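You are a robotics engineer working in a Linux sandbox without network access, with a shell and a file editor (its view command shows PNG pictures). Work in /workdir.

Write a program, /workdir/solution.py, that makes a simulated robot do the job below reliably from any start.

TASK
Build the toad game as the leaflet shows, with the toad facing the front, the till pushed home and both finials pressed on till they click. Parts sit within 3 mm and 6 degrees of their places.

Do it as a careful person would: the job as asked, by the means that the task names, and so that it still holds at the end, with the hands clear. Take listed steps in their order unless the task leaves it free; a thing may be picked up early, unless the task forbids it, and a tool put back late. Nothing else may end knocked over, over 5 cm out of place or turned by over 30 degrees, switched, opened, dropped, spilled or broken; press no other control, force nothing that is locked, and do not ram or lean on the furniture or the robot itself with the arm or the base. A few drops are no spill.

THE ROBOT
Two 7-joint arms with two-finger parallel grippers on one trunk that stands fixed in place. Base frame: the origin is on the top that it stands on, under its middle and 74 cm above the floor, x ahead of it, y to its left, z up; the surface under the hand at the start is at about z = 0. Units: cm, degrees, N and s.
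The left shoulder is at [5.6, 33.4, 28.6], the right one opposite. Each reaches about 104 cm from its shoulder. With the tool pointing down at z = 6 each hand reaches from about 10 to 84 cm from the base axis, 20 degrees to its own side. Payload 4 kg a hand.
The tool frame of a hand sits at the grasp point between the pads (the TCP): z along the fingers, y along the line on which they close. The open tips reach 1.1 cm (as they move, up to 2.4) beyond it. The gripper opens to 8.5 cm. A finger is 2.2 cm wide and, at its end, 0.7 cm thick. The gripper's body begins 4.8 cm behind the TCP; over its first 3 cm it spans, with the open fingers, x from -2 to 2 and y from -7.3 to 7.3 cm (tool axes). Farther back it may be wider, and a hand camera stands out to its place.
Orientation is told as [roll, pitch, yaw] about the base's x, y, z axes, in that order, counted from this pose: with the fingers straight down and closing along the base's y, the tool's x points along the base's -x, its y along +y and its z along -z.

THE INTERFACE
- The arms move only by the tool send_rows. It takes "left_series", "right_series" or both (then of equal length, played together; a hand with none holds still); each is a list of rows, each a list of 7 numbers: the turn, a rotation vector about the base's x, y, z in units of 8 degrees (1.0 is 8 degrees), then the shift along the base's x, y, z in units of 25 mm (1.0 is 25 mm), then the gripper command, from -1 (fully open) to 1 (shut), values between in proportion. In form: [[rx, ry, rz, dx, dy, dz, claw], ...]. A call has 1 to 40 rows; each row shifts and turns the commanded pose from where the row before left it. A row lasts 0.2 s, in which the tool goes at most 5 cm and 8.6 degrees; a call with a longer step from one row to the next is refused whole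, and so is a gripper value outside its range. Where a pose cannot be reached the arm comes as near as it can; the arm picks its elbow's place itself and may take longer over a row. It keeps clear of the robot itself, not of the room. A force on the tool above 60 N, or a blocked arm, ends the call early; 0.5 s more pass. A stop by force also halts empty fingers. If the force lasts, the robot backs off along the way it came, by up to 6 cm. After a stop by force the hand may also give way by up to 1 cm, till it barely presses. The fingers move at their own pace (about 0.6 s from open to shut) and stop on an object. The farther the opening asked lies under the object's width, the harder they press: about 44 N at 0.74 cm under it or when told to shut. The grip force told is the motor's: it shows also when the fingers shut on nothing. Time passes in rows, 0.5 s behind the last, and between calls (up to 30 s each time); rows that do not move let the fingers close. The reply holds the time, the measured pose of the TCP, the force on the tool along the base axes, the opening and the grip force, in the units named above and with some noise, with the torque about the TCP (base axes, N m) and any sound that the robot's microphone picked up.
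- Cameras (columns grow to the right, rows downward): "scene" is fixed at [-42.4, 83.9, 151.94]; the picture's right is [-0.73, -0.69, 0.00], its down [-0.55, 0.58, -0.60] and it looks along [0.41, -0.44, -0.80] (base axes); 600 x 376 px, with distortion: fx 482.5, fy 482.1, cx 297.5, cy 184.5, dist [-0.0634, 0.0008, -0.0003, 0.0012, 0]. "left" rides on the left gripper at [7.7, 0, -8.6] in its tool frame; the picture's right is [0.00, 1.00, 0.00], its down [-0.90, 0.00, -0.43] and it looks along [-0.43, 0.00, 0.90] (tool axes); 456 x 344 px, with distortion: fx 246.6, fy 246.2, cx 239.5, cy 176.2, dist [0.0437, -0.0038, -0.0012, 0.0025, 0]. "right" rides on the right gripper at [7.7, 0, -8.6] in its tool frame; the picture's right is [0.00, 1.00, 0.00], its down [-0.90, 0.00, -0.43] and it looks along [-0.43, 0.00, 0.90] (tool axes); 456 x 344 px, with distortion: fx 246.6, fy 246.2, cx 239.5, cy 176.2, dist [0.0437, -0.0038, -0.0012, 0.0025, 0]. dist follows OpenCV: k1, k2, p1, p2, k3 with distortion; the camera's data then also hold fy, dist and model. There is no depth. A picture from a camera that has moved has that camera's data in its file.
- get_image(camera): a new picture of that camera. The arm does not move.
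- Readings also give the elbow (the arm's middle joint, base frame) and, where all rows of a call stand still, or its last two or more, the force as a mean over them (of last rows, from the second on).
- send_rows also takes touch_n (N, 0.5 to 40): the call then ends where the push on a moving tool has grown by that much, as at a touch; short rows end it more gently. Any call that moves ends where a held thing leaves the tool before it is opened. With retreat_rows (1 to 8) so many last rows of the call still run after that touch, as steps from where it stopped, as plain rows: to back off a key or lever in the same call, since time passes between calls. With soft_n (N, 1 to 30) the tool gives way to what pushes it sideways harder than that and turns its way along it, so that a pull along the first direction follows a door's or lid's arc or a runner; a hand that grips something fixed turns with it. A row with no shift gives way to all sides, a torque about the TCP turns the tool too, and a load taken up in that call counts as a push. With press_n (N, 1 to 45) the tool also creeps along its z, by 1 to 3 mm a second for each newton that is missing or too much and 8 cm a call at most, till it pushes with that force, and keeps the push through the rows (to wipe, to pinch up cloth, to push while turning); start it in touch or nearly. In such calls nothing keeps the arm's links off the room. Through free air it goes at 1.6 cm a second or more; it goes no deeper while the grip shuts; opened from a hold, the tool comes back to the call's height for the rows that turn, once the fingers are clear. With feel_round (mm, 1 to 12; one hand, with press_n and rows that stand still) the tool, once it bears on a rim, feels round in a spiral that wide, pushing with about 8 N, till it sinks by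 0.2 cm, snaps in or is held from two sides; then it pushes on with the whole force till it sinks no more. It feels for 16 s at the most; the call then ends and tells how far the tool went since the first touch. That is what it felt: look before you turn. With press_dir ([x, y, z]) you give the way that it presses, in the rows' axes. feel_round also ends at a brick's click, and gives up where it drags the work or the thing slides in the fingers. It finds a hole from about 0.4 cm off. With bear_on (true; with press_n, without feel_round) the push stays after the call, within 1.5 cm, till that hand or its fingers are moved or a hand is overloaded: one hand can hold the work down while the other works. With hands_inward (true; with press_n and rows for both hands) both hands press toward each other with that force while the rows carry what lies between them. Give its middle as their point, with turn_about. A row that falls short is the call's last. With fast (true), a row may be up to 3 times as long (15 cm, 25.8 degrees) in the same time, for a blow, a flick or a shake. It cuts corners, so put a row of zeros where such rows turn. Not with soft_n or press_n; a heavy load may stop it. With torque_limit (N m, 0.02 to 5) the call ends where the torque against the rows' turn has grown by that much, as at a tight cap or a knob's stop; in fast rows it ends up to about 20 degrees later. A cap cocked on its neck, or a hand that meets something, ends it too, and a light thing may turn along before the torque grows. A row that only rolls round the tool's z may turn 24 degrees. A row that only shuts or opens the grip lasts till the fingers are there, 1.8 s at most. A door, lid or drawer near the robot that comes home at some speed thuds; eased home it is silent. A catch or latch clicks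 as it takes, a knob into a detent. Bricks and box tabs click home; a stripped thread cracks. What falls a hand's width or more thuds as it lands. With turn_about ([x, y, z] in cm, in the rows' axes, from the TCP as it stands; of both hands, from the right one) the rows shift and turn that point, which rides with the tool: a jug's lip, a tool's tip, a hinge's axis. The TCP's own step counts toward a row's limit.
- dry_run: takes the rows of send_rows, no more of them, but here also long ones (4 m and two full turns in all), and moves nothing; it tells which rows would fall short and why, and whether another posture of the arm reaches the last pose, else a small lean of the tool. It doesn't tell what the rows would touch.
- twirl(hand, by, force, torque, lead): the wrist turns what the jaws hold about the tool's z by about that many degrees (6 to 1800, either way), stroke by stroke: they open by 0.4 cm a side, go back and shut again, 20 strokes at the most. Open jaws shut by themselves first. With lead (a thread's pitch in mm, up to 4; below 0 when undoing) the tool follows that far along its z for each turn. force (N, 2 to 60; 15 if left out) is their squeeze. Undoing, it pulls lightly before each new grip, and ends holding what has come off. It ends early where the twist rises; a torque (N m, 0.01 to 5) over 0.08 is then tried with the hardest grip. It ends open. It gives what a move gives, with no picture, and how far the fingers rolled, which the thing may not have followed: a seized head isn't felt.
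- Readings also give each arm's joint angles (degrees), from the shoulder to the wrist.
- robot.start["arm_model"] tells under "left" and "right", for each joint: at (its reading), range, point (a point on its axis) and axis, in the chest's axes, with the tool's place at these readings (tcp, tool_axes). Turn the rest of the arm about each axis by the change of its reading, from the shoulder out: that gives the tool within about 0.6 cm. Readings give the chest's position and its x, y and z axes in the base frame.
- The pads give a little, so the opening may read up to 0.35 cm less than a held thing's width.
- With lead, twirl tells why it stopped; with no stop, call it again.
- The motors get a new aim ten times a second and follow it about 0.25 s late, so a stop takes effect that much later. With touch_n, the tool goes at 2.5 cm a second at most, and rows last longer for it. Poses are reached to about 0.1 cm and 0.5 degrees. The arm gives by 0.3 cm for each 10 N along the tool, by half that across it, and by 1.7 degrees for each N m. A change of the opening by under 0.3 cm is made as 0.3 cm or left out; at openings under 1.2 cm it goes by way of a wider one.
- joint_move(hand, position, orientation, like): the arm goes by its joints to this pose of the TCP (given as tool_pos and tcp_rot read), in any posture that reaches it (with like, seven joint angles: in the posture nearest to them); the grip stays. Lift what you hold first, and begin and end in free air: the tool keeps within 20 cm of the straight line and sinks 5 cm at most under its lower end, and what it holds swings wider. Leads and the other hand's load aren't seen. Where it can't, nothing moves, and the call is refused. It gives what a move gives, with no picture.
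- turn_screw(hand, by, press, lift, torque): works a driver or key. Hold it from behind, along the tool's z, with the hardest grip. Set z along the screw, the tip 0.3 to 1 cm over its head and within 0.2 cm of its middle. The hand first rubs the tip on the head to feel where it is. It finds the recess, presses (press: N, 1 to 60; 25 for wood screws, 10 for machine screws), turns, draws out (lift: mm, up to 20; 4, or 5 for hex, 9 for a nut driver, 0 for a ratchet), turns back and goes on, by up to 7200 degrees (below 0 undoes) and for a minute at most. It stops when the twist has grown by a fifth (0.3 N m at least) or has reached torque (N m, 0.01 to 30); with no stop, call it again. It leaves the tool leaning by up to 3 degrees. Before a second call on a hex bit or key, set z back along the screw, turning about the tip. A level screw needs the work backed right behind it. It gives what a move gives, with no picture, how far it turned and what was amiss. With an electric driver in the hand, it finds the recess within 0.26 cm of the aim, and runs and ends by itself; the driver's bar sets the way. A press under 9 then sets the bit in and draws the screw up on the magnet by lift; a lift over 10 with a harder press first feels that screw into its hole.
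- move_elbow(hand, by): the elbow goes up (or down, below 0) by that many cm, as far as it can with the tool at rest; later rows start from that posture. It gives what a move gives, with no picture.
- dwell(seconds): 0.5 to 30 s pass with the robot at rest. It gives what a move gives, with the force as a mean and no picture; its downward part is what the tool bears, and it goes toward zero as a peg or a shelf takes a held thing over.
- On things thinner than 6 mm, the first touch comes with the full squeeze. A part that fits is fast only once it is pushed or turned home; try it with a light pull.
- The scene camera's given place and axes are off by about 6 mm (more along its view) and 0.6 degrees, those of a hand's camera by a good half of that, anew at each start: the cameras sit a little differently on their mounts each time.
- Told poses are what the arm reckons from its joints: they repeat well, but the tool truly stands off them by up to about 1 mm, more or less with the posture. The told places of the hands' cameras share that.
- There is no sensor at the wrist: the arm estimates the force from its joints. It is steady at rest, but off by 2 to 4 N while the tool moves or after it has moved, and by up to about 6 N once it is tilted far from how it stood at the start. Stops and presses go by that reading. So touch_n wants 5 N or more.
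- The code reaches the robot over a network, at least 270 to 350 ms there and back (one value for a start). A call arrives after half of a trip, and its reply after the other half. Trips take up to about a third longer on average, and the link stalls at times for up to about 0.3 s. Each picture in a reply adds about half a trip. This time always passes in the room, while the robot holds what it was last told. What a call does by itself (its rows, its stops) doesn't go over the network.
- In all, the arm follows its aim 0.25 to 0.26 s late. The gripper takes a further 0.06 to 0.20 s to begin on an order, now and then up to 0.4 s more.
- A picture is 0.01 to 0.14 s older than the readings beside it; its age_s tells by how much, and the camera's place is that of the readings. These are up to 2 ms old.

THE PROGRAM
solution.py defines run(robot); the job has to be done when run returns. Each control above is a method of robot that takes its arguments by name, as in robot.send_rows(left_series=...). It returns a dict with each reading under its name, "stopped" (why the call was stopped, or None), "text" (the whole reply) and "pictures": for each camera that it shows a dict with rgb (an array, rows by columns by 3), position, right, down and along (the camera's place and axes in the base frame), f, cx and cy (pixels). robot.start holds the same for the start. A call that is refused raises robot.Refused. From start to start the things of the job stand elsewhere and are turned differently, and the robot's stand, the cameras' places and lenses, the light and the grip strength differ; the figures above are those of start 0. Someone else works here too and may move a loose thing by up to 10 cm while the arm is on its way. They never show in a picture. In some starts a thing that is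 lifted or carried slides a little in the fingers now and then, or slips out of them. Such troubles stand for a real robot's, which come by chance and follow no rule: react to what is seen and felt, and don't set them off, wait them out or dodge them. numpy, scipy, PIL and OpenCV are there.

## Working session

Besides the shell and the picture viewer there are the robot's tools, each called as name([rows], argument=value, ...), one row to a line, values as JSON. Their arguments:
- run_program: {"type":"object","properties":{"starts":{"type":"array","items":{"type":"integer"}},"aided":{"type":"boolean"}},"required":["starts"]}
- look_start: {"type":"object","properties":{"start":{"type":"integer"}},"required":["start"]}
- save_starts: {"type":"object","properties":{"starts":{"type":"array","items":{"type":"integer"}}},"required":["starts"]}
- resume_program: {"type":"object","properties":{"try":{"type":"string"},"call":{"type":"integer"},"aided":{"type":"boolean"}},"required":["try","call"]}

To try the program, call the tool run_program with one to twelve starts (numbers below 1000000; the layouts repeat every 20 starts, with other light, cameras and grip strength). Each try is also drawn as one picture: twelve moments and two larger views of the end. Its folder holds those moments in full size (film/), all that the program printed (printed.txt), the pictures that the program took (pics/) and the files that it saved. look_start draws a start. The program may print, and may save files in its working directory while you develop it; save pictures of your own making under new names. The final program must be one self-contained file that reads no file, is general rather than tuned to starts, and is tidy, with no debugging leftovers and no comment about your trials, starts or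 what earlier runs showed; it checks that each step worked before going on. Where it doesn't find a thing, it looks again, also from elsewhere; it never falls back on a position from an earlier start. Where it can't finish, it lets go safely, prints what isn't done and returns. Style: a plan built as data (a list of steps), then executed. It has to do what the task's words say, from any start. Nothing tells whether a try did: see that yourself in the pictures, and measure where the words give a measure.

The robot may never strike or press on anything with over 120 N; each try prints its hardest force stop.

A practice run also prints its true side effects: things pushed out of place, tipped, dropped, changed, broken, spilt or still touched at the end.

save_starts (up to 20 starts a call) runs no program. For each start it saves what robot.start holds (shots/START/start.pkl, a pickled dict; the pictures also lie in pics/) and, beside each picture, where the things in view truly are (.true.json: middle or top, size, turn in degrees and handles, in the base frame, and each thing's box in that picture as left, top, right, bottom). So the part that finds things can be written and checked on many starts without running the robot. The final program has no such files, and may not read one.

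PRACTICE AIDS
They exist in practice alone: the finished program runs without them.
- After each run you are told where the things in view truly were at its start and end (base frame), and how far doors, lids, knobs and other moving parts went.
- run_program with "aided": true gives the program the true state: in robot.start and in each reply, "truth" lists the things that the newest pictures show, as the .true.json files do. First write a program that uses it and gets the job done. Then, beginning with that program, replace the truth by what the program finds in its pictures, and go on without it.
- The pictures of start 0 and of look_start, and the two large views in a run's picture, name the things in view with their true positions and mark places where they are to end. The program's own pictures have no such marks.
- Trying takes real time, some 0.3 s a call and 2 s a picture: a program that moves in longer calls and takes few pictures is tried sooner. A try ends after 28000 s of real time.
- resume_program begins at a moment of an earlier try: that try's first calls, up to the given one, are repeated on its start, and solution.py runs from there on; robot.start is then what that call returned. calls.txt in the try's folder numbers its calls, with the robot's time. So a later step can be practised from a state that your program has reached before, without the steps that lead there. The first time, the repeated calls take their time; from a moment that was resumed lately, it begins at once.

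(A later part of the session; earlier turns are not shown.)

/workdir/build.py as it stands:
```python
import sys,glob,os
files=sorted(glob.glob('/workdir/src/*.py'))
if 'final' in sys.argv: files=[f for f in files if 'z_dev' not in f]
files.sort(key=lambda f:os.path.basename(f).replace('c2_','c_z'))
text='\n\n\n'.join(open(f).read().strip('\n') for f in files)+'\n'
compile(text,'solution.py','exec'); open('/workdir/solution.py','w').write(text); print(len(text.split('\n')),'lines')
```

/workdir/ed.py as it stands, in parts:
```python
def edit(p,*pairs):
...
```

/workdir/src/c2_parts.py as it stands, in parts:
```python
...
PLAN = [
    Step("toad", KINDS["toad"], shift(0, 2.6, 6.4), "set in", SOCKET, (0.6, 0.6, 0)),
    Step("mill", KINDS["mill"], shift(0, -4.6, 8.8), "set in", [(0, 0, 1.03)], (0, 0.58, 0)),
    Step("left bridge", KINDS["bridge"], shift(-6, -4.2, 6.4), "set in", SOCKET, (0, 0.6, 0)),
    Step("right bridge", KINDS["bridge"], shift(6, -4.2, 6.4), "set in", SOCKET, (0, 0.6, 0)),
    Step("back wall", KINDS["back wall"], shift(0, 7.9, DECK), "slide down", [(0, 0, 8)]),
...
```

```bash
cd /workdir && cat src/k_kin.py src/l_arm.py src/m_plan.py
```

```text
# ---------------------------------------------------------------------------
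# Arm kinematics
# ---------------------------------------------------------------------------

class Chain:
    """The joints of one arm, used to choose postures well inside their ranges."""

    REST = np.array([0.0, 20, -30, 90, 0, 70, 0])
    PULL = np.array([0.02, 0.1, 1.0, 0.0, 0.1, 0.05, 0.0])
    MARGIN = np.array([15.0, 15, 15, 5, 15, 8, 14])

    def __init__(self, model, chest):
        self.zero = np.array(model["at"])
        self.low, self.high = np.array(model["range"]).T
        self.points = apply(chest, model["point"])
        self.axes = unit(np.array(model["axis"]) @ chest[:3, :3].T)
        tool = shift(model["tcp"])
        tool[:3, :3] = Rotation.from_matrix(np.array(model["tool_axes"]).T).as_matrix()
        self.tool = chest @ tool

    def forward(self, angles):
        """Tool pose, and a point and an axis for each joint."""
        motion, points, axes = np.eye(4), [], []
        for point, axis, angle in zip(self.points, self.axes, angles - self.zero):
            points.append(apply(motion, point))
            axes.append(motion[:3, :3] @ axis)
            step = turn(axis, angle)
            step[:3, 3] = point - step[:3, :3] @ point
            motion = motion @ step
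        return motion @ self.tool, np.array(points), np.array(axes)

    def follow(self, goal, angles, relax=False):
        """Angles near the given ones that come close to the goal, and whether they are a valid answer.

        With relax, the spare freedom moves the arm toward its rest posture.
        """
        low, high = self.low + self.MARGIN, self.high - self.MARGIN
        for _ in range(60):
            pose, points, axes = self.forward(angles)
            error = np.r_[goal[:3, 3] - pose[:3, 3], rotvec(goal @ inv(pose)) / 2]
            jacobian = np.c_[np.radians(np.cross(axes, pose[:3, 3] - points)), axes / 2].T
            excess = np.clip(angles, low, high) - angles
            pull = self.PULL * 1e-3 * relax
            stiff = 0.05 * (excess != 0) * relax
            step = np.linalg.solve(30 * jacobian.T @ jacobian + np.diag(pull + stiff + 1e-3),
                                   30 * jacobian.T @ error + pull * (self.REST - angles) + stiff * excess)
            angles = angles + step * min(1, 25 / np.abs(step).max(initial=1e-9))
            if np.abs(step).max() < 0.3:
                break
        inside = np.all((angles > self.low + 1) & (angles < self.high - 1))
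        return angles, inside and length(error) < 0.3

    def postures(self, goal):
        """Easy postures that reach the goal, the easiest first."""
        wrist = goal[:3, 3] - 31 * goal[:3, 2] - self.points[1]
        seed = self.REST.copy()
        seed[0] = self.zero[0]
        _, points, axes = self.forward(seed)
        seed[0] += axes[0, 2] * ((heading(wrist) - heading(points[5] - points[1]) + 180) % 360 - 180)
        pose, _, axes = self.forward(seed)
        roll = rotvec(align(goal[:3, 2], pose[:3, 2]) @ goal @ inv(pose)) @ axes[6]
        answers = [self.follow(goal, np.r_[seed[:6], last], relax=True)
                   for last in (roll - 360, roll, roll + 360) if abs(last) < 235]
        return sorted((angles for angles, valid in answers if valid), key=self.strain)

    def strain(self, angles):
        room = np.minimum(angles - self.low, self.high - angles) / self.MARGIN
        straight_wrist = max(0, 1 - abs(angles[5]) / 20)
        return (self.PULL @ ((angles - self.REST) / 90) ** 2
                + np.sum(np.maximum(0, 1.3 - room) ** 2) + 2 * straight_wrist)


# ---------------------------------------------------------------------------
# One arm
# ---------------------------------------------------------------------------

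OPEN, SHUT = 8.5, 0.0
TOUCH = 7       # the force that counts as a touch


class Setback(Exception):
    """Something didn't go as planned."""


def raised(pose, height):
    """The pose, lifted to at least this height."""
    return shift(0, 0, max(0, height - pose[2, 3])) @ pose


def between(start, goal, pace):
    """Poses that lead from one pose to another in steps of a row."""
    distance, angle = apart(start, goal)
    count = int(np.ceil(max(distance / pace, angle / 7.5, 1)))
    return [blend(start, goal, share) for share in np.arange(1, count + 1) / count]


class Arm:
    """Moves a hand and keeps its latest readings.

    `tool` is the measured pose and `sent` the pose that the arm has been told to hold.
    A part in the hand is `part`, held by `grip`.
    """

    def __init__(self, robot, side):
        self.robot, self.side = robot, side
        self.outward = 1 if side == "left" else -1
        self.opening, self.part, self.grip, self.parked = OPEN, None, None, False
        self.offset = np.zeros(3)
        self.read(robot.start)
        chest = shift(robot.start["chest position"])
        chest[:3, :3] = np.array(robot.start["chest axes"]).T
        self.chain = Chain(robot.start["arm_model"][side], chest)
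        self.camera = Camera(robot.start["pictures"][side], self.tool)

    def read(self, reply, sent=None):
        self.tool = shift(reply[f"{self.side}_tool_pos"] + self.offset)
        self.tool[:3, :3] = Rotation.from_euler("xyz", reply[f"{self.side}_tcp_rot"], degrees=True).as_matrix()
        self.sent = self.tool = self.tool @ DOWN
        self.angles = np.array(reply[f"{self.side}_joint angles"])
        self.gap, self.force = reply[f"{self.side}_finger_gap"], np.array(reply[f"{self.side}_ft_force"])
        self.stopped = reply["stopped"]
        self.heard = " ".join(line for line in reply["text"].splitlines() if line.startswith("heard"))
        if sent is not None and not self.stopped and self.at(sent, 0.25, 0.7):
            self.sent = shift((self.tool - sent)[:3, 3] / 2) @ sent
        if self.part:
            self.part.pose = self.tool @ inv(self.grip.tool)
            if self.gap < 0.25:
                name, self.part.lost, self.part = self.part.kind.name, True, None
                raise Setback(f"the {name} slipped out of the fingers")

    def look(self):
        return View(self.robot.get_image(camera=self.side)["pictures"][self.side], self.camera, self.gap, self.tool)

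    def reconcile(self, views):
        """The tool's readings are off by a fixed shift. Views with the hand turned tell it from the camera's mount."""
        rows = np.vstack([np.c_[view.reading[:3, :3], X, Y] for view in views])
        answer = np.linalg.lstsq(rows, np.ravel([(view.told - view.reading)[:3, 3] for view in views]), rcond=None)[0]
        turns = Rotation.from_matrix([view.reading[:3, :3].T @ view.told[:3, :3] for view in views])
        self.camera.mount = shift(answer[:3]) @ turn(turns.mean().as_rotvec(degrees=True))
        offset = np.r_[answer[3:], 0]
        self.offset, self.tool, self.sent = self.offset + offset, shift(offset) @ self.tool, shift(offset) @ self.sent
        for view in views:
            view.develop()

    def at(self, pose, distance=0.5, angle=1.0):
        return np.all(np.less(apart(self.tool, pose), (distance, angle)))

    def fits(self, grip):
        """Whether the fingers stand as they do on a part that is so gripped."""
        return abs(self.gap - grip.width + 0.05) < 0.22

    def play(self, poses, **options):
        """Sends the hand through poses that lie a row apart. False if it was stopped or fell short."""
        for first in range(0, len(poses), 40):
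            chunk = poses[first:first + 40]
            rows = [[*(rotvec(b @ inv(a)) / 8).tolist(), *((b - a)[:3, 3] / 2.5).tolist(), 1 - 2 * self.opening / OPEN]
                    for a, b in zip([self.sent] + chunk, chunk)]
            self.read(self.robot.send_rows(**{f"{self.side}_series": rows}, **options), chunk[-1])
            if self.stopped or not self.at(chunk[-1], 2, 3):
                return False
        return True

    def glide(self, goal, pace=3.5, **options):
        return self.play(between(self.sent, goal, pace), **options)

    def go(self, goal, pace=3.5, **options):
        """Goes straight to a pose in free air."""
        if self.glide(goal, pace, **options) and not self.at(goal, 0.25) and length(self.force) < TOUCH + 2:
            self.glide(goal, pace, **options)
        if self.stopped or not self.at(goal):
            raise Setback(f"the {self.side} hand didn't get where it was sent")

    def move(self, offset, pace=3.5):
        self.go(shift(offset) @ self.sent, pace)

    def feel(self, goal, pace=0.4, touch=TOUCH):
        """Goes toward a pose till the hand meets something; a touch that gives way again doesn't count."""
        for _ in range(4):
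            before = self.tool
            if self.glide(goal, pace, touch_n=touch) or self.at(before, 0.08):
                break

    def press(self, force, rows=3, **options):
        """Pushes along the tool, then lets the push off."""
        self.play([self.sent] * rows, press_n=force, **options)
        heard = self.heard
        self.glide(self.sent @ shift(0, 0, -0.03 * force - 0.3), 1)
        return heard

    def close_in(self, goal):
        """Goes to a pose nearby as exactly as the arm can. It skips very small steps, hence the detours."""
        self.go(goal, 1.5)
        for _ in range(3):
            error = goal - self.tool
            if length(error[:2, 3]) > 0.06 or abs(error[2, 3]) > 0.1 or abs(rotvec(inv(goal) @ self.tool)[2]) > 0.15:
                self.play([shift(0, 0, 0.2) @ goal @ turn(Z, 0.7), goal])

    def set_fingers(self, opening):
        self.opening = min(opening, OPEN)
        self.play([self.sent])

    def swing(self, goal):
        """Poses that lead straight to the goal, rolling the way that ends in an easy posture; and that posture."""
        postures = self.chain.postures(goal)
        if not postures:
            raise Setback(f"a place is out of the {self.side} arm's reach")
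        posture = min(postures, key=lambda angles: self.chain.strain(angles) + abs(angles[6] - self.angles[6]) / 300)
        unrolled = align(self.sent[:3, 2], goal[:3, 2]) @ self.sent
        unrolled[:3, 3] = goal[:3, 3]
        wanted = posture[6] - self.chain.follow(unrolled, self.angles)[0][6]
        roll = rotvec(inv(unrolled) @ goal)[2]
        roll += 360 * np.round((wanted * self.chain.axes[6] @ self.chain.tool[:3, 2] - roll) / 360)
        distance, angle = apart(self.sent, unrolled)
        shares = np.linspace(0, 1, 2 + int(max(distance / (3.5 if self.part else 4.3), np.hypot(angle, roll) / 7.4)))
        return [blend(self.sent, unrolled, share) @ turn(Z, roll * share) for share in shares], posture

    def strain(self, tool):
        """How awkward a pose is for this arm."""
        postures = self.chain.postures(tool)
        return self.chain.strain(postures[0]) + max(0, -self.outward * tool[1, 3]) / 25 if postures else np.inf

    def cramped(self, posture):
        return self.chain.strain(self.angles) > self.chain.strain(posture) + 1.2

    def twisted(self):
        """Whether the shoulder is wound so far from rest that rows would soon meet a joint's limit."""
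        return abs(self.angles[2] - Chain.REST[2]) > 95 or abs(self.angles[0]) > 135

    def rearrange(self, goal, posture):
        """Goes by the joints, to take up an easy posture."""
        orientation = Rotation.from_matrix((goal @ DOWN)[:3, :3]).as_euler("xyz", degrees=True)
        self.read(self.robot.joint_move(hand=self.side, position=goal[:3, 3].tolist(),
                                        orientation=orientation.tolist(), like=posture.tolist()))


# ---------------------------------------------------------------------------
# Choosing grips and ways
# ---------------------------------------------------------------------------

# A way to take or leave a part: its pose, the fingers' opening there, and whether that is its seat.
Hold = namedtuple("Hold", "cost pose opening seated", defaults=[False])
Carry = namedtuple("Carry", "cost arm part grip source")
LIFTS = (0.4, 1.5, 3, 6, 10)
OVER_GAME = 24      # a height at which the hand is over the game
CLEAR_HEIGHT = 34   # and one at which it is over everything with any part
STEEPEST = 56       # the most that the hand leans
AJAR = 0.8          # how far from home the till is let go
GAP = 0.35          # between a part and the cabinet when they are lined up


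def cheapest(options):
    return min(filter(None, options), key=lambda option: option.cost, default=None)


def room(tools, gap, obstacles, enough=0.6):
    """How far the hand stays from the table and the obstacles at these poses; its body needs more."""
    least = enough
    for shape, margin in zip(gripper_shapes(round(gap, 1)), (0, 0.35)):
        bodies = [Body(shape, tool) for tool in tools]
        least = min(least, clearance(bodies, obstacles, enough + margin) - margin,
                    min(lowest(*body) for body in bodies) - margin)
    return least


class Planner:
    """Finds how a part gets to its seat: straight, or set down and taken anew on the way.

    It remembers what it has worked out, so it serves for one state of the scene only.
    """

    def __init__(self, scene, arms, part, step, cabinet):
        self.arms, self.part, self.step, self.cabinet = arms, part, step, cabinet
        self.around = scene.bodies(part, scene.furnishing["cabinet"], *scene.fitted.values()) + [Body(STAND, SAME)]
        self.obstacles = self.around + [Body(shape, cabinet @ place) for shape, place in scene.game()]
        self.known = {}

    def remembered(self, work, *key):
        key = tuple(item.round(2).tobytes() if isinstance(item, np.ndarray) else item for item in key)
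            self.known[key] = work()

    def hold(self, arm, pose, grip):
        """How the hand takes or leaves the part at this pose, from above; None if it can't."""
        tool = pose @ grip.tool
        lean = slope(-tool[:3, 2])
        if lean > STEEPEST or abs(tool[2, 1]) > 0.3 or room([tool], grip.width, self.obstacles) < 0.06:
            return None
        way = [shift(0, 0, lift) @ tool for lift in LIFTS]
        for play in 0.8, 0.5, 0.3, 0.15:
            opening = min(grip.width + 2 * play, OPEN)
            free = room(way, opening, self.obstacles + [Body(self.part.shape, pose)])
            if free > min(0.5 * play, 0.25) and room([tool], opening, self.obstacles) > 0.04:
                cost = max(arm.strain(tool), arm.strain(raised(tool, OVER_GAME))) + (lean / 40) ** 2 + 0.3 / free
                return Hold(cost, pose, opening) if cost < 12 else None
        return None

    def seating(self, arm, grip):
        """The best way to bring the part, so held, into its seat."""
        def option(seat):
            if self.part.shape is not TILL:
                hold = self.hold(arm, self.cabinet @ seat, grip)
                return hold and hold._replace(seated=True)
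            way = [self.cabinet @ shift(np.add(self.step.gates[0], (0, y, 0))) @ seat for y in (-GAP, 1, 3, 6 - AJAR)]
            first, last = self.hold(arm, way[0], grip), self.hold(arm, way[-1], grip)
            free = clearance([Body(TILL, pose) for pose in way], self.around, 1)
            if first and last and free > 0.2:
                return Hold(max(first.cost, last.cost) + 0.3 / free, self.cabinet @ seat, last.opening, True)
            return None

        return self.remembered(lambda: cheapest(option(self.step.seat @ twin) for twin in self.part.kind.twins),
                               "seating", arm, grip.tool)

    def can_seat(self):
        return any(self.seating(arm, grip) for arm in self.arms for grip in self.part.kind.grips)

    def spots(self, arm):
        """Free places on an arm's side of the table, the roomy and near ones first."""
        places = np.array(list(itertools.product(range(15, 56, 4), arm.outward * np.arange(-12, 61, 4), [0.0])))
        free = np.min([shape.distance(apply(inv(pose), places + 0.4 * Z)) for shape, pose in self.obstacles], 0)
        free -= min(self.part.shape.radius, 6)
        merit = np.minimum(free, 6) - 0.12 * length(places - self.part.middle) - 0.2 * np.abs(places[:, 0] - 39)
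        chosen = []
        for index in np.argsort(-merit):
            if free[index] > 0 and all(length(places[index] - place) > 9 for place in chosen):
                chosen.append(places[index])
        return chosen[:4]

    def staging(self, arm, grip, carries):
        """Where to set down the part, so held, to get it to its seat in so many more carries."""
        kind = self.part.kind
        for rotation, _ in kind.rests:
            rest = resting(kind.shape, rotation)
            back = -(rest @ grip.tool)[:3, 2]
            rock = np.clip(slope(back) - 42, 0, kind.steady if slope(rest[:3, 2]) < 1 else 0)
            rocked = shift(0, 0, 0.1) @ resting(kind.shape, turn(unit(np.cross(back, Z)), rock) @ rotation)
            for spot in self.remembered(lambda: self.spots(arm), "spots", arm) if slope(back) - rock < STEEPEST else []:
                options = []
                for place in (shift(spot) @ turn(Z, angle) for angle in range(0, 360, 45)):
                    fits = clearance([Body(kind.shape, place @ rest)], self.obstacles, 1.1) > 1
                    hold = fits and self.hold(arm, place @ rocked, grip)
                    options += [(hold, place @ rest)] if hold else []
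                for hold, landing in sorted(options, key=lambda option: option[0].cost):
                    if not carries or self.remembered(lambda: self.carry(landing, carries), "carry", landing, carries):
                        return hold
        return None

    def onward(self, arm, grip, carries):
        return self.seating(arm, grip) if carries == 1 else self.staging(arm, grip, carries - 1)

    def carry(self, pose, carries):
        """The first of so many carries that take the part from this pose to its seat, or None."""
        takings, best = [], None
        for arm, grip in itertools.product(self.arms, self.part.kind.grips):
            if arm.outward * pose[1, 3] > -15 and (carries > 1 or self.seating(arm, grip)):
                hold = cheapest(self.hold(arm, pose @ twin, grip) for twin in self.part.kind.twins)
                takings += [Carry(hold.cost + grip.effort + arm.parked, arm, self.part, grip, hold)] if hold else []
        for taking in sorted(takings, key=lambda taking: taking.cost):
            if (not best or carries == 1) and (target := self.onward(taking.arm, taking.grip, carries)):
                best = cheapest([best, taking._replace(cost=taking.cost + target.cost)])
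        return best
```

```bash
cd /workdir && cat src/n_job.py src/z_dev.py
```

```text
# ---------------------------------------------------------------------------
# The job
# ---------------------------------------------------------------------------

AIRSPACE = Shape(1.5, green=[box((-11, 11), (-9, 9), (0, 16.5))])


def overhead(point, height, yaw):
    return shift(np.clip(point[0], 22, 52), point[1], height) @ turn(Z, yaw) @ DOWN


class Askew(Setback):
    """A part lies so in the fingers that it has to be set down and taken anew."""


class Workshop:
    """The two arms and what they know of the table: moving about and looking."""

    def __init__(self, robot):
        self.robot, self.scene = robot, Scene()
        self.arms = self.right, self.left = Arm(robot, "right"), Arm(robot, "left")

    def crossing_height(self, arm, path):
        """The least height at which the hand and its part pass well over everything along a path."""
        if len(self.scene.furnishing) < len(FURNISHING):
            return CLEAR_HEIGHT - 8
        obstacles = self.scene.bodies(arm.part) + [Body(AIRSPACE, self.scene.cabinet)]
        load = [Body(shape, SAME) for shape in gripper_shapes(round(max(arm.gap, arm.opening), 1))]
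        load += [Body(arm.part.shape, inv(arm.grip.tool))] if arm.part else []
        for height in range(8, CLEAR_HEIGHT, 2):
            movers = [Body(shape, raised(tool, height) @ place) for tool in path[::2] + path[-1:] for shape, place in load]
            if min(lowest(*body) for body in movers) > 3 and clearance(movers, obstacles, 2.1) > 2:
                return height
        return CLEAR_HEIGHT

    def transit(self, arm, goal):
        """Takes a hand straight up, across and straight down to a pose."""
        path, posture = arm.swing(goal)
        height = self.crossing_height(arm, path)
        path = [raised(pose, height) for pose in path]
        easy = not arm.twisted()
        if easy:
            rise = between(arm.sent, path[0], 3.5) + path[:1] if path[0][2, 3] > arm.sent[2, 3] + 0.3 else []
            easy = arm.play(rise + path[1:]) and not arm.cramped(posture)
            if arm.stopped:
                raise Setback(f"the {arm.side} arm met something")
        if not easy:
            if arm.tool[2, 3] < CLEAR_HEIGHT - 2:
                arm.glide(raised(arm.sent, CLEAR_HEIGHT))
            over = raised(goal, CLEAR_HEIGHT)
            inward = unit(arm.chain.points[1] - over[:3, 3]) * (1, 1, 0)
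            arm.rearrange(over if arm.chain.postures(over) else shift(12 * inward) @ over, posture)
            arm.go(raised(goal, height))
        if not arm.at(goal):
            arm.go(goal)

    def park(self, arm):
        if not arm.parked:
            poses = [overhead((33, 50 * arm.outward), 36, yaw) for yaw in range(0, 360, 45)]
            self.transit(arm, min(poses, key=lambda pose: arm.strain(pose) + apart(arm.tool, pose)[1] / 90))
            arm.parked = True

    def give_turn(self, arm):
        """Clears the table's airspace for one arm."""
        self.park(self.left if arm is self.right else self.right)
        arm.parked = False

    def view(self, arm, point, height, yaw):
        arm.opening = arm.opening if arm.part else OPEN
        self.transit(arm, overhead(point, height, yaw))
        return arm.look()

    def looker(self, point):
        """The arm that is to look at a place."""
        near = [arm for arm in self.arms if arm.outward * point[1] > -15]
        arm = min(near, key=lambda arm: (arm.parked, -arm.outward * point[1]))
        self.give_turn(arm)
        return arm

    def survey(self):
        """Finds the furnishing, calibrates each hand's camera on the cabinet and finds the parts."""
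        overviews = {self.right: self.view(self.right, (34, -22), 42, 0), self.left: self.view(self.left, (34, 28), 42, 0)}
        views = list(overviews.values())
        if not self.scene.find_furnishing(FURNISHING["cabinet"], views):
            self.find_cabinet()
        for arm, tray in (self.left, "rack"), (self.right, "board"):
            self.give_turn(arm)
            self.calibrate(arm, overviews[arm])
            for name in "board", "rack", "leaflet":
                self.scene.find_furnishing(FURNISHING[name], views)
            if tray in self.scene.furnishing:
                self.explore(self.scene.furnishing[tray].middle, [overviews[arm]])
        self.search()

    def calibrate(self, arm, overview):
        cabinet = self.scene.furnishing["cabinet"]
        for _ in range(3):
            views = [overview] + [self.view(arm, cabinet.middle + 2 * turn(Z, yaw)[:3, 0], 26, yaw) for yaw in (-90, 180)]
            arm.reconcile(views)
            if calibrate(arm.camera, views, cabinet):
                return
            self.find_cabinet()
            self.give_turn(arm)
            overview = self.view(arm, cabinet.middle, 38, 0)
        raise Setback("the cabinet can't be measured")

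    def find_cabinet(self):
        """Looks for the cabinet from higher up, from more and more places."""
        known, views = self.scene.furnishing.get("cabinet"), []
        for point in [known.middle if known else (32, 5), (32, 5), (32, -12), (32, 24)]:
            arm = self.looker(point)
            views += [self.view(arm, point, 38, yaw) for yaw in (-90, 180)]
            if self.scene.find_furnishing(FURNISHING["cabinet"], views):
                self.scene.refine(self.scene.furnishing["cabinet"], views)
                return
        raise Setback("the cabinet can't be found")

    def explore(self, point, earlier=()):
        """Looks at a place from two sides, forgets the parts that are gone from there and adds those not known."""
        arm, scene = self.looker(point), self.scene
        height = 25 + scene.ground(point) / 2
        views = [self.view(arm, point, height, yaw) for yaw in ((180, 90) if arm is self.left else (180, -30))]
        scene.loose = [part for part in scene.loose if not part.lost and not scene.gone(part, views)]
        known = list(scene.loose)
        views += earlier
        scene.find_parts(views, point, 22)
        for part in scene.loose[len(known):]:
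            scene.refine(part, views)

    def search(self, wanted=None):
        """Looks for the parts that aren't where they were: there first, then all over the table."""
        places = [part.middle for part in self.scene.loose if part.lost]
        self.scene.loose = [part for part in self.scene.loose if not part.lost]
        start = places[0] if places else np.zeros(3)
        grid = [np.array((x, y, 0.0)) for x in (24, 44) for y in range(-44, 45, 22)]
        for point in places + sorted(grid, key=lambda point: length(point - start)):
            if self.scene.missing():
                self.explore(point)

    def track_cabinet(self, view):
        cabinet = self.scene.furnishing["cabinet"]
        pose, found = settle(cabinet, [view], (0.3, 0.3, 0, 0, 0, 1.5), self.scene.bodies(cabinet), (7, 3, 1.5))
        if found.support < 0.35:
            cabinet.lost = True
            raise Setback("the cabinet isn't where it was")
        cabinet.pose = pose

    def track_part(self, arm, view):
        """Measures how a wall or the till lies between the fingers, in which it may have slid or pivoted."""
        part, held, down = arm.part, inv(arm.grip.tool), -view.tool[2, :3]
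        pads = (0, 0, fingertip(arm.grip.width) - 0.8)
        blockers = [*view.hand, *self.scene.bodies(part)]

        def fit(start, reaches):
            def moved(values):
                return about(pads, small_motion(values)) @ start

            sighting = Sighting(part.shape, view, lambda values: view.tool @ moved(values), blockers)
            found = measure([sighting], (0.15, 0.03, 0.15, 0.1, 1.5, 0.1), reaches)
            return found.support, moved(found.values)

        def merit(found):
            support, pose = found
            return support - 0.1 * length(apply(pose @ inv(held), pads) - pads) - 0.01 * apart(pose, held)[1]

        starts = [about(pads, shift(slide * down) @ turn(Y, pivot)) @ held
                  for slide in (0, 0.4, 0.8, 1.4, 2, 2.7) for pivot in (0, -4, 4, -9, 9, -15, 15)]
        support, held = fit(max((fit(start, (5, 2.5)) for start in starts), key=merit)[1], (2.5, 1.5))
        if support < 0.25:
            raise Askew(f"the {part.kind.name} has shifted in the fingers")
        arm.grip, part.pose = arm.grip._replace(tool=inv(held)), view.tool @ held
# ======================= DEV ONLY =======================
import pickle, time, traceback, sys
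DEV = dict(n=0, truth=[], clock=0, calls=0, text='')
LOG = open('log.txt', 'w', buffering=1)
class Budget(BaseException): pass
def fmt(v, d=2): return '[' + ' '.join(f'{x:.{d}f}' for x in np.ravel(v)) + ']'
def caller(k=2):
    f = sys._getframe(k); names = []
    while f and len(names) < 2:
        if f.f_code.co_name not in ('play', 'glide', 'go', 'move', 'wrapped', '<listcomp>', '<lambda>', 'dev_play', 'dev_look', 'dev_measure', 'settle', 'fit'): names.append(f.f_code.co_name)
        f = f.f_back
    return '<'.join(names)
def log(*a): _print(f"{DEV['clock']:.0f}#{DEV['calls']}", *a, file=LOG)
_print = print
def print(*a): log('SAY', *a); _print(f"{DEV['clock']:.0f}", *a)
class Spy:
    def __init__(s, r): s.r = r; s.start = r.start; s.Refused = r.Refused; DEV['keys'] = set(r.start); DEV['t0'] = r.start['clock']
    def __getattr__(s, n):
        def f(**k):
            DEV['calls'] += 1
            if DEV['clock'] - DEV['t0'] > MAX_CLOCK or DEV['n'] > MAX_LOOKS: raise Budget()
            d = getattr(s.r, n)(**k); DEV['clock'] = d.get('clock', DEV['clock']); DEV['reply'] = d; DEV['text'] = d.get('text', '')
            if n == 'get_image': DEV['truth'] = d.get('truth', [])
            if n == 'joint_move': log('JOINT_MOVE', k['hand'], fmt(k['position'], 0), fmt(k['like'], 0))
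            return d
        return f
MAX_CLOCK, MAX_LOOKS = 1150, 140
_play, _look, _measure, _run = Arm.play, Arm.look, measure, run
def dev_play(s, poses, **o):
    try: ok = _play(s, poses, **o)
    finally:
        extra = [l[:160] for l in DEV['text'].split('\n') if l.split(':')[0] not in DEV['keys'] and 'joints allow' not in l and 'mean force' not in l and 'changed by as much' not in l and l.strip()]
        log(s.side[0], caller(), len(poses), *[f'{k}={v}' for k, v in o.items() if k != 'touch_n'], fmt(s.tool[:3, 3]), 'e', fmt((poses[-1] - s.tool)[:3, 3]), f'{apart(s.tool, poses[-1])[1]:.1f}', 'F', fmt(s.force, 0), 'g', s.gap,
            *(['q', fmt(s.angles, 0)] if 'transit' in caller() else []), 'TOUCH' if s.stopped and 'changed by' in s.stopped else '', *extra)
    return ok
def truth_of(s):
    t = [t for t in DEV['truth'] if s.part and s.part.kind.name in t['name'].replace('toad game', '')]
    if not t: return ''
    t = min(t, key=lambda t: length(s.part.middle - t['centre']))
    return f"true-est {fmt(s.tool[:3, :3].T @ (t['centre'] - s.part.middle))} tilt {t['tilt']}/{slope(s.part.pose[:3, 2]):.1f} yaw {t['yaw']}/{heading(s.part.pose[:3, 0]):.1f}"
def dev_look(s):
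    v = _look(s); DEV['n'] += 1; v.number = DEV['n']; p = DEV['reply']['pictures'][s.side]; B = DEV['builder']
    pickle.dump(dict(picture=p, reading=s.tool, side=s.side, gap=s.gap, mount=s.camera.mount, error=s.camera.error, cream=s.camera.cream, truth=DEV['truth'], where=caller(), calls=DEV['calls'],
                     things=[(t.kind.name, t.pose) for t in [*B.scene.furnishing.values(), *B.scene.loose]], fitted=[(n, t.kind.name, t.seat) for n, t in B.scene.fitted.items()],
                     held=s.part and (s.part.kind.name, s.grip.tool, s.grip.width)), open(f"v{DEV['n']:03d}.pkl", 'wb'))
    log('LOOK', DEV['n'], s.side[0], caller(), truth_of(s))
    return v
def dev_measure(sightings, *a, **k):
    f = _measure(sightings, *a, **k); DEV['found'] = f; shape = sightings[0].shape
    name = [n for n, kind in {**FURNISHING, **KINDS}.items() if kind.shape is shape][0]
    if 'track_part' not in caller(): log('   measure', name, caller(), fmt(f.values[:15] if len(f.values) > 6 else f.values[f.doubts > 0]), f'sup {f.support:.2f}')
    return f
Arm.play, Arm.look, measure = dev_play, dev_look, dev_measure
def wrap(cls, name, say):
    old = getattr(cls, name)
    def wrapped(s, *a, **k):
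        t = time.process_time(); r = old(s, *a, **k); m = say(s, a, r)
        if m is not None: log('  ', name, m, f'({time.process_time() - t:.1f}s)' if time.process_time() - t > 1 else '')
        return r
    setattr(cls, name, wrapped)
_track = Workshop.track_part
def dev_track(s, arm, *a, **k):
    g = arm.grip.tool; t = time.process_time()
    try: _track(s, arm, *a, **k)
    finally:
        m = arm.part.shape.middle
        log('   held', arm.part.kind.name, 'moved', fmt(apply(inv(arm.grip.tool), m) - apply(inv(g), m)), fmt(rotvec(inv(arm.grip.tool) @ g), 1), f"sup {DEV['found'].support:.2f}", truth_of(arm), f'({time.process_time() - t:.1f}s)')
Workshop.track_part = dev_track
def save_state(s, a, r):
    sc = s.scene
    pickle.dump(dict(arms={m.side: (m.offset, m.camera.mount, m.camera.error, m.camera.cream, m.parked) for m in s.arms},
                     things=[(t.kind.name, t.pose) for t in [*sc.furnishing.values(), *sc.loose]], fitted=[(n, t.kind.name, t.seat) for n, t in sc.fitted.items()]), open(f"state{DEV['calls']}.pkl", 'wb'))
    return f'======== {a[0].name} {r}'
wrap(Builder, 'install', save_state)
RESUME = None
def restore(s):
    d = pickle.load(open(RESUME, 'rb')); sc = s.scene
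    for m in s.arms:
        m.offset, m.camera.mount, m.camera.error, m.camera.cream, m.parked = d['arms'][m.side]; m.read(s.robot.start)
    for k, T in d['things']:
        if k in FURNISHING: sc.furnishing[k] = Thing(FURNISHING[k], T)
        else: sc.loose.append(Thing(KINDS[k], T))
    sc.fitted = {n: Fitted(KINDS[k], T, sc.furnishing['cabinet']) for n, k, T in d['fitted']}
if RESUME: Workshop.survey = restore
wrap(Builder, 'short_by', lambda s, a, r: f'{r.mean():.2f} {r.min():.2f} {r.max():.2f}')
wrap(Scene, 'gone', lambda s, a, r: f'{a[0].kind.name} {r} {fmt(s.agreement(*a)[1:3])}' if r or s.agreement(*a).share < .4 and s.agreement(*a).seen > .5 else None)
wrap(Scene, 'find_parts', lambda s, a, r: ' '.join(f'{p.kind.name}{fmt(p.middle, 1)}/{slope(p.pose[:3, 2]):.0f}' for p in s.loose))
wrap(Scene, 'find_furnishing', lambda s, a, r: f'{a[0].name} {r and fmt(s.furnishing[a[0].name].middle, 1)}')
_init = Workshop.__init__
def dev_init(s, robot): DEV['builder'] = s; _init(s, robot)
Workshop.__init__ = dev_init
def run(robot):
    try: _run(Spy(robot))
    except BaseException: print(traceback.format_exc()[-900:])
    log('END')
```

```bash
cd /workdir && cat src/o_build.py
```

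```text
class Builder(Workshop):
    """Carries out the steps of the plan."""

    def planner(self, part, step, cabinet=None):
        return Planner(self.scene, self.arms, part, step, self.scene.cabinet if cabinet is None else cabinet)

    @property
    def holder(self):
        return next((arm for arm in self.arms if arm.part), None)

    def install(self, step):
        """Gets a part into its seat, in spite of some setbacks; False if it won't go."""
        for _ in range(8):
            try:
                self.regain()
                try:
                    if self.deliver(self.holder or self.fetch(step), step):
                        return True
                except Askew as setback:
                    print(f"{step.name}: {setback}")
                    self.set_aside(self.holder, step)
            except (Setback, self.robot.Refused) as setback:
                print(f"{step.name}: {setback}")
        return False

    def regain(self):
        """Finds again what has been moved or has fallen."""
        if self.scene.furnishing["cabinet"].lost:
            self.find_cabinet()
        if any(part.lost for part in self.scene.loose):
            self.search()

    # Taking and leaving parts

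    def fetch(self, step):
        """Picks up a part for a step; gives the arm that holds it."""
        planners = [self.planner(part, step) for part in self.scene.loose if part.kind is step.kind]
        if not planners:
            self.search()
            raise Setback("the part wasn't in sight")
        if not planners[0].can_seat():
            self.make_room(planners[0].part, step)
            raise Setback("the cabinet had to be moved")
        for carries in 1, 2, 3:
            if carry := cheapest(planner.carry(planner.part.pose, carries) for planner in planners):
                self.pick_up(carry)
                return carry.arm
        raise Setback("the part can't be reached")

    def pick_up(self, carry):
        arm, part, grip = carry.arm, carry.part, carry.grip
        part.pose = carry.source.pose
        self.give_turn(arm)
        arm.opening = OPEN
        self.transit(arm, shift(0, 0, 8) @ part.pose @ grip.tool)
        self.confirm(part, arm.look())
        tool = part.pose @ grip.tool
        tips = lowest(gripper_shapes(round(carry.source.opening, 1))[0], tool)
        above = min(apply(part.pose, part.shape.corners)[:, 2].max() - tips + 0.6, 8)
        arm.set_fingers(carry.source.opening)
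        arm.close_in(shift(0, 0, above) @ tool)
        arm.feel(tool, 0.5, TOUCH + 1)
        if arm.at(tool, 0.25):
            arm.set_fingers(SHUT)
        closed = arm.tool
        if arm.fits(grip):
            arm.move(2.5 * Z, 0.7)
            if not arm.fits(grip):
                arm.feel(closed)
        if not arm.fits(grip):
            part.lost = True
            arm.set_fingers(carry.source.opening)
            arm.move(8 * Z)
            raise Setback(f"the fingers didn't get hold of the {part.kind.name}")
        arm.part, arm.grip = part, grip._replace(tool=grip.tool @ shift(apply(inv(tool), closed[:3, 3]) * (1, 0, 1)))
        arm.move(5 * Z, 1.5)
        if "red" in part.kind.colours:
            self.track_part(arm, arm.look())

    def confirm(self, part, view):
        """Measures a part from close by, and makes sure that it and its neighbours haven't been moved."""
        before = part.pose
        for other in self.scene.loose:
            other.lost = length(other.middle - part.middle) < 16 and self.scene.gone(other, [view])
        support = self.scene.refine(part, [view])
        part.lost |= support < 0.2 or apart(before, part.pose)[0] > 0.6
        if any(other.lost for other in self.scene.loose):
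            raise Setback("a part has been moved")

    def deliver(self, arm, step):
        """Takes the part in a hand on toward its seat; True once it is in."""
        part, planner = arm.part, self.planner(arm.part, step)
        target = next(filter(None, (planner.onward(arm, arm.grip, carries) for carries in (1, 2, 3))), None)
        if not target:
            raise Askew(f"the {part.kind.name} can't be brought on as it is held")
        if not target.seated:
            self.set_down(arm, target)
            return False
        insert, secure = {"set in": (self.set_in, None), "slide down": (self.slide_down, None),
                          "press on": (self.set_in, self.press_on), "push home": (self.slide_in, self.push_home)}[step.action]
        seat = inv(self.scene.cabinet) @ target.pose
        self.give_turn(arm)
        insert(arm, step, seat)
        self.release(arm, target.opening)
        self.scene.loose.remove(part)
        self.scene.fitted[step.name] = Fitted(part.kind, seat, self.scene.furnishing["cabinet"])
        if secure:
            secure(arm, self.scene.fitted[step.name])
        arm.move(3 * Z, 0.8)
        arm.go(raised(arm.sent, OVER_GAME))
        arm.set_fingers(OPEN)
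        self.inspect([arm.look()])
        return step.name in self.scene.fitted

    def inspect(self, views):
        """Strikes from the fitted parts those that the views don't show in their seats."""
        for view in views:
            self.track_cabinet(view)
        for name, part in list(self.scene.fitted.items()):
            if self.scene.gone(part, views):
                del self.scene.fitted[name]
                self.scene.loose.append(Thing(part.kind, part.pose))
                self.scene.loose[-1].lost = True

    def release(self, arm, opening):
        arm.part = None
        arm.set_fingers(opening)

    def set_aside(self, arm, step):
        target = self.planner(arm.part, step).staging(arm, arm.grip, 0)
        if not target:
            raise Setback("there is no place to set the part down")
        self.set_down(arm, target)

    def set_down(self, arm, target):
        part, tool = arm.part, target.pose @ arm.grip.tool
        self.give_turn(arm)
        self.transit(arm, shift(0, 0, 4) @ tool)
        arm.feel(shift(0, 0, -0.8) @ tool)
        self.release(arm, target.opening)
        part.lost = True
        arm.move(7 * Z, 1.5)

    # Bringing parts into their seats

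    def aim(self, arm, seat, offset):
        """The tool's pose that puts the part in its seat, but for an offset in the cabinet's frame."""
        return self.scene.cabinet @ shift(offset) @ seat @ arm.grip.tool

    def sight(self, arm):
        view = arm.look()
        self.track_cabinet(view)
        if not arm.fits(arm.grip):
            raise Askew(f"the {arm.part.kind.name} has shifted in the fingers")
        if "red" in arm.part.kind.colours:
            self.track_part(arm, view)

    def short_by(self, arm, seat, back=Z):
        """How far each corner of the part in the hand still is from its seat, along a direction of the cabinet."""
        part = inv(self.scene.cabinet) @ arm.tool @ inv(arm.grip.tool)
        return (apply(part, arm.part.shape.corners) - apply(seat, arm.part.shape.corners)) @ back

    def set_in(self, arm, step, seat):
        """Lowers a small part into its socket or onto its pin. A touch on the rim tells how deep it then has to go."""
        gate = step.gates[0][2]
        self.transit(arm, self.aim(arm, seat, max(gate + 2, 18.5 - seat[2, 3]) * Z))
        for side in 1, -1, 1:
            self.sight(arm)
            beside = side * np.array(step.beside)
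            arm.go(self.aim(arm, seat, beside + (gate + 1.6) * Z))
            arm.feel(self.aim(arm, seat, beside + (gate - 0.7) * Z))
            slid = self.short_by(arm, seat).mean() - gate
            if -0.4 < slid < 1.4:
                arm.grip = arm.grip._replace(tool=arm.grip.tool @ shift(slid * arm.tool[2, :3]))
                arm.move(GAP * Z)
                self.sight(arm)
                arm.close_in(self.aim(arm, seat, (gate + GAP) * Z))
                arm.feel(self.aim(arm, seat, -0.4 * Z))
                if self.short_by(arm, seat).mean() > 0.28:
                    arm.press(10, feel_round=2)
                    arm.feel(shift(0, 0, -gate - 1) @ arm.sent)
                if self.short_by(arm, seat).mean() < 0.28:
                    return
            arm.move(2.5 * Z, 1)
        raise Askew(f"the {step.name} won't go in")

    def slide_down(self, arm, step, seat):
        """Threads a wall's ends into their grooves and slides it down to the deck."""
        self.transit(arm, self.aim(arm, seat, step.gates[0] + 3.5 * Z))
        self.sight(arm)
        for gate in step.gates:
            if not any(self.thread(arm, seat, gate, width) for width in (0.12, 0.18, 0.18, 0.25)):
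                raise Askew(f"the {step.name} won't enter its grooves")
        for _ in range(4):
            arm.feel(self.aim(arm, seat, -0.8 * Z), 0.5, TOUCH + 2)
            self.sight(arm)
            left = self.short_by(arm, seat).mean()
            if left < 0.4:
                return
            arm.glide(self.aim(arm, seat, (left + 0.5) * Z), 0.4, touch_n=2 * TOUCH)
        raise Askew(f"the {step.name} sticks in its grooves")

    def thread(self, arm, seat, gate, width):
        """Wriggles a wall's foot down into the mouths of its grooves; backs out if it won't enter."""
        arm.feel(self.aim(arm, seat, gate + 1.1 * Z), 0.5)
        self.sight(arm)
        arm.go(self.aim(arm, seat, gate + 0.4 * Z))
        angles, heights = np.linspace(0, 10 * np.pi, 40), np.linspace(0.3, -0.8, 40)
        wriggles = [shift(width * np.sin(a), width * np.cos(a), 0) @ turn(Z, 3.5 * width * np.sin(1.4 * a)) for a in angles]
        arm.play([self.aim(arm, seat @ wriggle, gate + height * Z) for wriggle, height in zip(wriggles, heights)],
                 touch_n=TOUCH + 3)
        arm.feel(self.aim(arm, seat, gate - 1.6 * Z))
        self.sight(arm)
        depth = gate[2] - self.short_by(arm, seat)
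        if depth.min() < 0.8:
            arm.move((depth.max() + 1.1) * Z, 0.7)
        return depth.min() >= 0.8

    def slide_in(self, arm, step, seat):
        """Lines the till up before its opening and slides it nearly home."""
        for rise in 0, 0, -0.25, 0.25:
            gate = step.gates[0] + rise * Z
            self.transit(arm, self.aim(arm, seat, gate - GAP * Y + 14 * Z))
            self.sight(arm)
            arm.go(self.aim(arm, seat, gate - GAP * Y + 2 * Z))
            self.track_part(arm, arm.look())
            try:
                if self.enter(arm, seat, gate):
                    arm.feel(self.aim(arm, seat, (0, -AJAR, 0.1)), 0.4, TOUCH + 5)
                    self.sight(arm)
                    if self.short_by(arm, seat, -Y).mean() < 2.5:
                        return
            finally:
                if arm.part and self.short_by(arm, seat, -Y).mean() >= 2.5:
                    arm.glide(self.aim(arm, seat, gate - GAP * Y), 0.5)
        raise Askew("the till won't go in")

    def enter(self, arm, seat, gate):
        """Leads one corner of the till into the opening, lays it against the side and swings the other in."""
        cocked = seat @ about((5, 6, 0), turn(Z, 4))
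        for pose, offset, guarded in ((cocked, (-0.3, -GAP, 0), True), (cocked, (-0.3, 0.45, 0), True),
                                      (cocked, (0.17, 0.45, 0), False), (seat, (0.15, 0.45, 0), True),
                                      (seat, (0.03, 1.6, 0), True)):
            goal = self.aim(arm, pose, gate + offset)
            arm.feel(goal, 0.25) if guarded else arm.glide(goal, 0.15)
            if not arm.at(goal, 0.3, 1.5):
                return False
        self.sight(arm)
        return self.short_by(arm, seat, -Y).mean() < -gate[1] - 1

    def press_on(self, arm, finial):
        """Presses on a finial's ball with the shut fingers till it clicks."""
        top = apply(finial.pose, (0, 0, FINIAL.high[2])) + fingertip(SHUT) * Z
        pressing = shift(top - arm.sent[:3, 3]) @ arm.sent
        arm.go(shift(0, 0, 1.3) @ pressing, 1)
        arm.set_fingers(SHUT)
        for force in 25, 45:
            arm.feel(shift(0, 0, -0.4) @ pressing)
            heard = arm.press(force, 6)
            arm.go(shift(0, 0, 1) @ pressing, 1)
            if "snap" in heard or "click" in heard:
                break
        arm.feel(shift(0, 0, -0.4) @ pressing)

    def push_home(self, arm, till):
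        """Pushes on the till's knob with the shut fingers till no gap shows behind its front."""
        pusher = shift(0, -3.7, 0.8 + fingertip(SHUT)) @ turn(Z, -90) @ DOWN
        for push in 0.3, 0.5, 0.7:
            inward = till.pose[:3, 1]
            arm.go(shift(arm.sent[:3, 3] * Z - (till.pose @ pusher)[2, 3] * Z - 2.6 * inward) @ till.pose @ pusher, 1)
            arm.set_fingers(SHUT)
            arm.go(shift(-2.6 * inward) @ till.pose @ pusher)
            arm.glide(shift(push * inward) @ till.pose @ pusher, 0.25, touch_n=30)
            arm.move(-1.5 * inward, 0.8)
            arm.go(raised(arm.sent, 18))
            arm.set_fingers(OPEN)
            arm.move(-7 * inward)
            view = arm.look()
            self.track_cabinet(view)
            pose, found = settle(till, [view], (0.4, 0.4, 0, 0, 0, 0.5), self.scene.bodies(till), (9, 5, 2.5, 1.5))
            print("till gap", found.support, (inv(till.pose) @ pose)[:3, 3])
            if found.support > 0.3 and apart(pose, till.pose)[0] < 0.18:
                return
        raise Setback("the till won't go home")

    def make_room(self, till, step):
        """Pushes the cabinet back a little, if something stands in the till's way."""
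        scene = self.scene
        for distance in np.arange(1, 4.6, 0.5):
            planner = self.planner(till, step, scene.cabinet @ shift(0, distance, 0))
            if clearance([Body(CABINET, planner.cabinet)], planner.around, 1) > 0.3 and planner.can_seat():
                break
        else:
            raise Setback("there is no room at the seat")
        pushers = [(arm, scene.cabinet @ shift(0, -10.1, 4.7 + fingertip(OPEN)) @ turn(Z, yaw) @ DOWN)
                   for arm in self.arms for yaw in (-90, 90)]
        arm, tool = min(pushers, key=lambda pusher: pusher[0].strain(pusher[1]) + pusher[0].parked
                        - 10 * room([shift(-0.8 * scene.cabinet[:3, 1]) @ pusher[1]], OPEN, planner.around))
        inward = scene.cabinet[:3, 1]
        self.give_turn(arm)
        arm.opening = OPEN
        self.transit(arm, shift(10 * Z - 0.8 * inward) @ tool)
        self.track_cabinet(arm.look())
        arm.go(shift(-0.8 * inward) @ tool, 0.5, touch_n=TOUCH + 3)
        arm.glide(shift((distance + 0.2) * inward) @ tool, 0.3, touch_n=25)
        arm.move(-0.8 * inward)
        arm.move(10 * Z)
        scene.furnishing["cabinet"].lost = True


def run(robot):
    builder = Builder(robot)
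    builder.survey()
    for _ in range(len(PLAN) + 4):
        step = next((step for step in PLAN if step.name not in builder.scene.fitted), None)
        if not step or not builder.install(step):
            break
    print("Not done:", [step.name for step in PLAN if step.name not in builder.scene.fitted])
    for arm in builder.arms:
        builder.park(arm)
```

```bash
cd /workdir && cat ed.py && cat dev.py && python - <<'E'
from ed import edit
edit('z_dev',("RESUME = None\n","RESUME = None\nONLY = ['till']\nif ONLY: PLAN[:] = [s for s in PLAN if s.name in ONLY]\n"))
E
python build.py
```

```text
def edit(p,*pairs):
    p='/workdir/src/'+p+'.py'; s=open(p).read()
    for a,b in pairs:
        if isinstance(a,tuple):
            i=s.index(a[0]); j=s.index(a[1],i) if a[1] else len(s); s=s[:i]+b+s[j:]
        else:
            assert s.count(a)==1,(p,a,s.count(a)); s=s.replace(a,b)
    open(p,'w').write(s)
import os,pickle,glob,json,sys,time
def load(*mods):
    for m in mods: exec(compile(open(f'/workdir/src/{m}.py').read(),m,'exec'),globals())
load('a_base','b_shape','c_models','c2_parts','d_view','e_scene','k_kin','l_arm','m_plan')
def pose_of(d,side):
    T=shift(d[side+'_tool_pos']); T[:3,:3]=Rotation.from_euler('xyz',d[side+'_tcp_rot'],degrees=True).as_matrix(); return T@DOWN
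CAMS={}
def VW(run,n,cal=None):
    d=pickle.load(open(f'{run}/{n}.pkl','rb')); side,p=list(d['pictures'].items())[0]
    st=int(run.split('start')[-1])
    if (st,side) not in CAMS:
        f=f'{run}/start.pkl' if os.path.exists(f'{run}/start.pkl') else f'/workdir/shots/{st}/start.pkl'
        s0=pickle.load(open(f,'rb')); CAMS[st,side]=Camera(s0['pictures'][side],pose_of(s0,side))
    if cal is not None: CAMS[st,side].error=cal
    v=View(p,CAMS[st,side],d['last'][side+'_finger_gap'] if 'last' in d else 8.5)
    v.rgb=p['rgb']; v.name=n; v.side=side; return v
def contour(shape,pose,v,outer=False):
    e=shape.edges; eye=apply(inv(pose),v.pose[:3,3]); r=unit(eye-e.points)
    a=(r*e.first).sum(1); b=(r*e.second).sum(1); k=np.flatnonzero(a*b<0)
    k=k[shape.entry(eye,e.points[k])[0]>1-.05/length(eye-e.points[k])]
    return k
def crop(v,bodies,centre,half,size=400,gain=.8):
    uv=v.project(np.array(centre,float)); h=half*246/apply(inv(v.pose),centre)[2]
    z=size/2/h; M=np.array([[z,0,size/2-z*uv[0]],[0,z,size/2-z*uv[1]]])
    im=cv2.warpAffine(v.rgb,M,(size,size),flags=cv2.INTER_CUBIC)[...,::-1]
    im=np.ascontiguousarray((255*np.clip(im/max(1,np.percentile(im,99.8)),0,1)**gain).astype(np.uint8))
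    for sh,T in bodies:
        for p in v.project(apply(T,sh.edges.points[contour(sh,T,v)]))@M[:,:2].T+M[:,2]:
            cv2.circle(im,tuple(np.int32(p*8)),9,(255,40,0),-1,cv2.LINE_AA,3)
    cv2.putText(im,getattr(v,'name',''),(3,12),0,.45,(0,255,255),1); return im
def sheet(ims,out,cols=4):
    ims=list(ims)
    while len(ims)%cols: ims.append(ims[0]*0)
    cv2.imwrite(out,np.vstack([np.hstack(ims[i:i+cols]) for i in range(0,len(ims),cols)]))
SH={'toad game cabinet':CABINET,'back wall':BACK_WALL,'side wall':SIDE_WALL,'brass toad':TOAD,'brass mill':MILL,'brass bridge':BRIDGE,'score till':TILL,'brass finial':FINIAL,'toad game leaflet':LEAFLET,'brass parts board':BOARD}
def truth_bodies(things):
    out=[]
    for t in things:
        n=t['name']; sh=SH.get(n,RACK); R=turn(Z,t['yaw']+(90 if 'rack' in n else 0))
        if 'finial' in n and t['tilt']>30: R=None
        if R is None: out.append((n,None,shift(t['centre']))); continue
        out.append((n,sh,shift(t['centre'])@R@shift(-sh.middle)))
    return out
def layout(s):
    th=[]
    for f in sorted(glob.glob(f'/workdir/shots/{s%20}/pics/*.true.json')):
        for t in json.load(open(f))['things']:
            if not any(u['name']==t['name'] and u['centre']==t['centre'] for u in th): th.append(t)
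    return th
COL=dict(table=(40,60,110),wood=(120,170,220),brass=(0,255,255),cream=(220,255,220),green=(0,170,0),red=(60,0,255),paper=(255,200,200))
def classes(v):
    return np.uint8(np.clip(sum(v.chance[c][...,None]*np.array(k) for c,k in COL.items())*(.5+.5*v.open[...,None]),0,255))
class Fake:
    def __init__(s,st): s.start=pickle.load(open(f'/workdir/shots/{st}/start.pkl','rb'))
def true_scene(s):
    sc=Scene()
    for t in layout(s):
        n=t['name']; R=turn(Z,t['yaw']+(90 if 'rack' in n else 0))
        k=[k for k in [*FURNISHING.values(),*KINDS.values()] if k.name in n.replace('toad game','').replace('wall board','')][0]
        if 'finial' in n and t['tilt']>30: R=turn(Z,t['yaw']+90)@turn(X,t['tilt'])
        T=shift(t['centre'])@R@shift(-k.shape.middle)
        if 'finial' in n and t['tilt']>30: T=shift(0,0,(0.8 if t['centre'][2]>1.6 else 0)-lowest(k.shape,T))@T
        if k.name in FURNISHING: sc.furnishing[k.name]=Thing(k,T)
        else: sc.loose.append(Thing(k,T))
    return sc

ALLK={**FURNISHING,**KINDS}
def PV(run,n):
    d=pickle.load(open(f'/workdir/runs/{run}/v{n:03d}.pkl','rb'))
    c=Camera.__new__(Camera); c.mount,c.error,c.cream=d['mount'],d['error'],d['cream']
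    v=View(d['picture'],c,d['gap'],d.get('reading')); v.rgb=d['picture']['rgb']; v.name=str(n); v.d=d
    sc=Scene()
    for k,T in d['things']:
        if k in FURNISHING: sc.furnishing[k]=Thing(ALLK[k],T)
        else: sc.loose.append(Thing(ALLK[k],T))
    sc.fitted={(f[0] if len(f)>2 else i):Fitted(ALLK[f[-2]],f[-1],sc.furnishing['cabinet']) for i,f in enumerate(d['fitted'])}
    v.scene=sc; return v
def full(v,bodies=None,z=1.5,gain=.8):
    im=cv2.resize(v.rgb,None,fx=z,fy=z,interpolation=cv2.INTER_CUBIC)[...,::-1]
    im=np.ascontiguousarray((255*np.clip(im/max(1,np.percentile(im,99.8)),0,1)**gain).astype(np.uint8))
    for sh,T in (v.scene.bodies() if bodies is None else bodies):
        P=apply(T,sh.edges.points[contour(sh,T,v)]); P=P[(P-v.eye)@v.pose[:3,2]>1]
        for p in (v.project(P)+.5)*z-.5:
            cv2.circle(im,tuple(np.int32(p*8)),9,(255,40,0),-1,cv2.LINE_AA,3)
    cv2.putText(im,v.name,(3,14),0,.55,(0,255,255),1); return im
1872 lines
```

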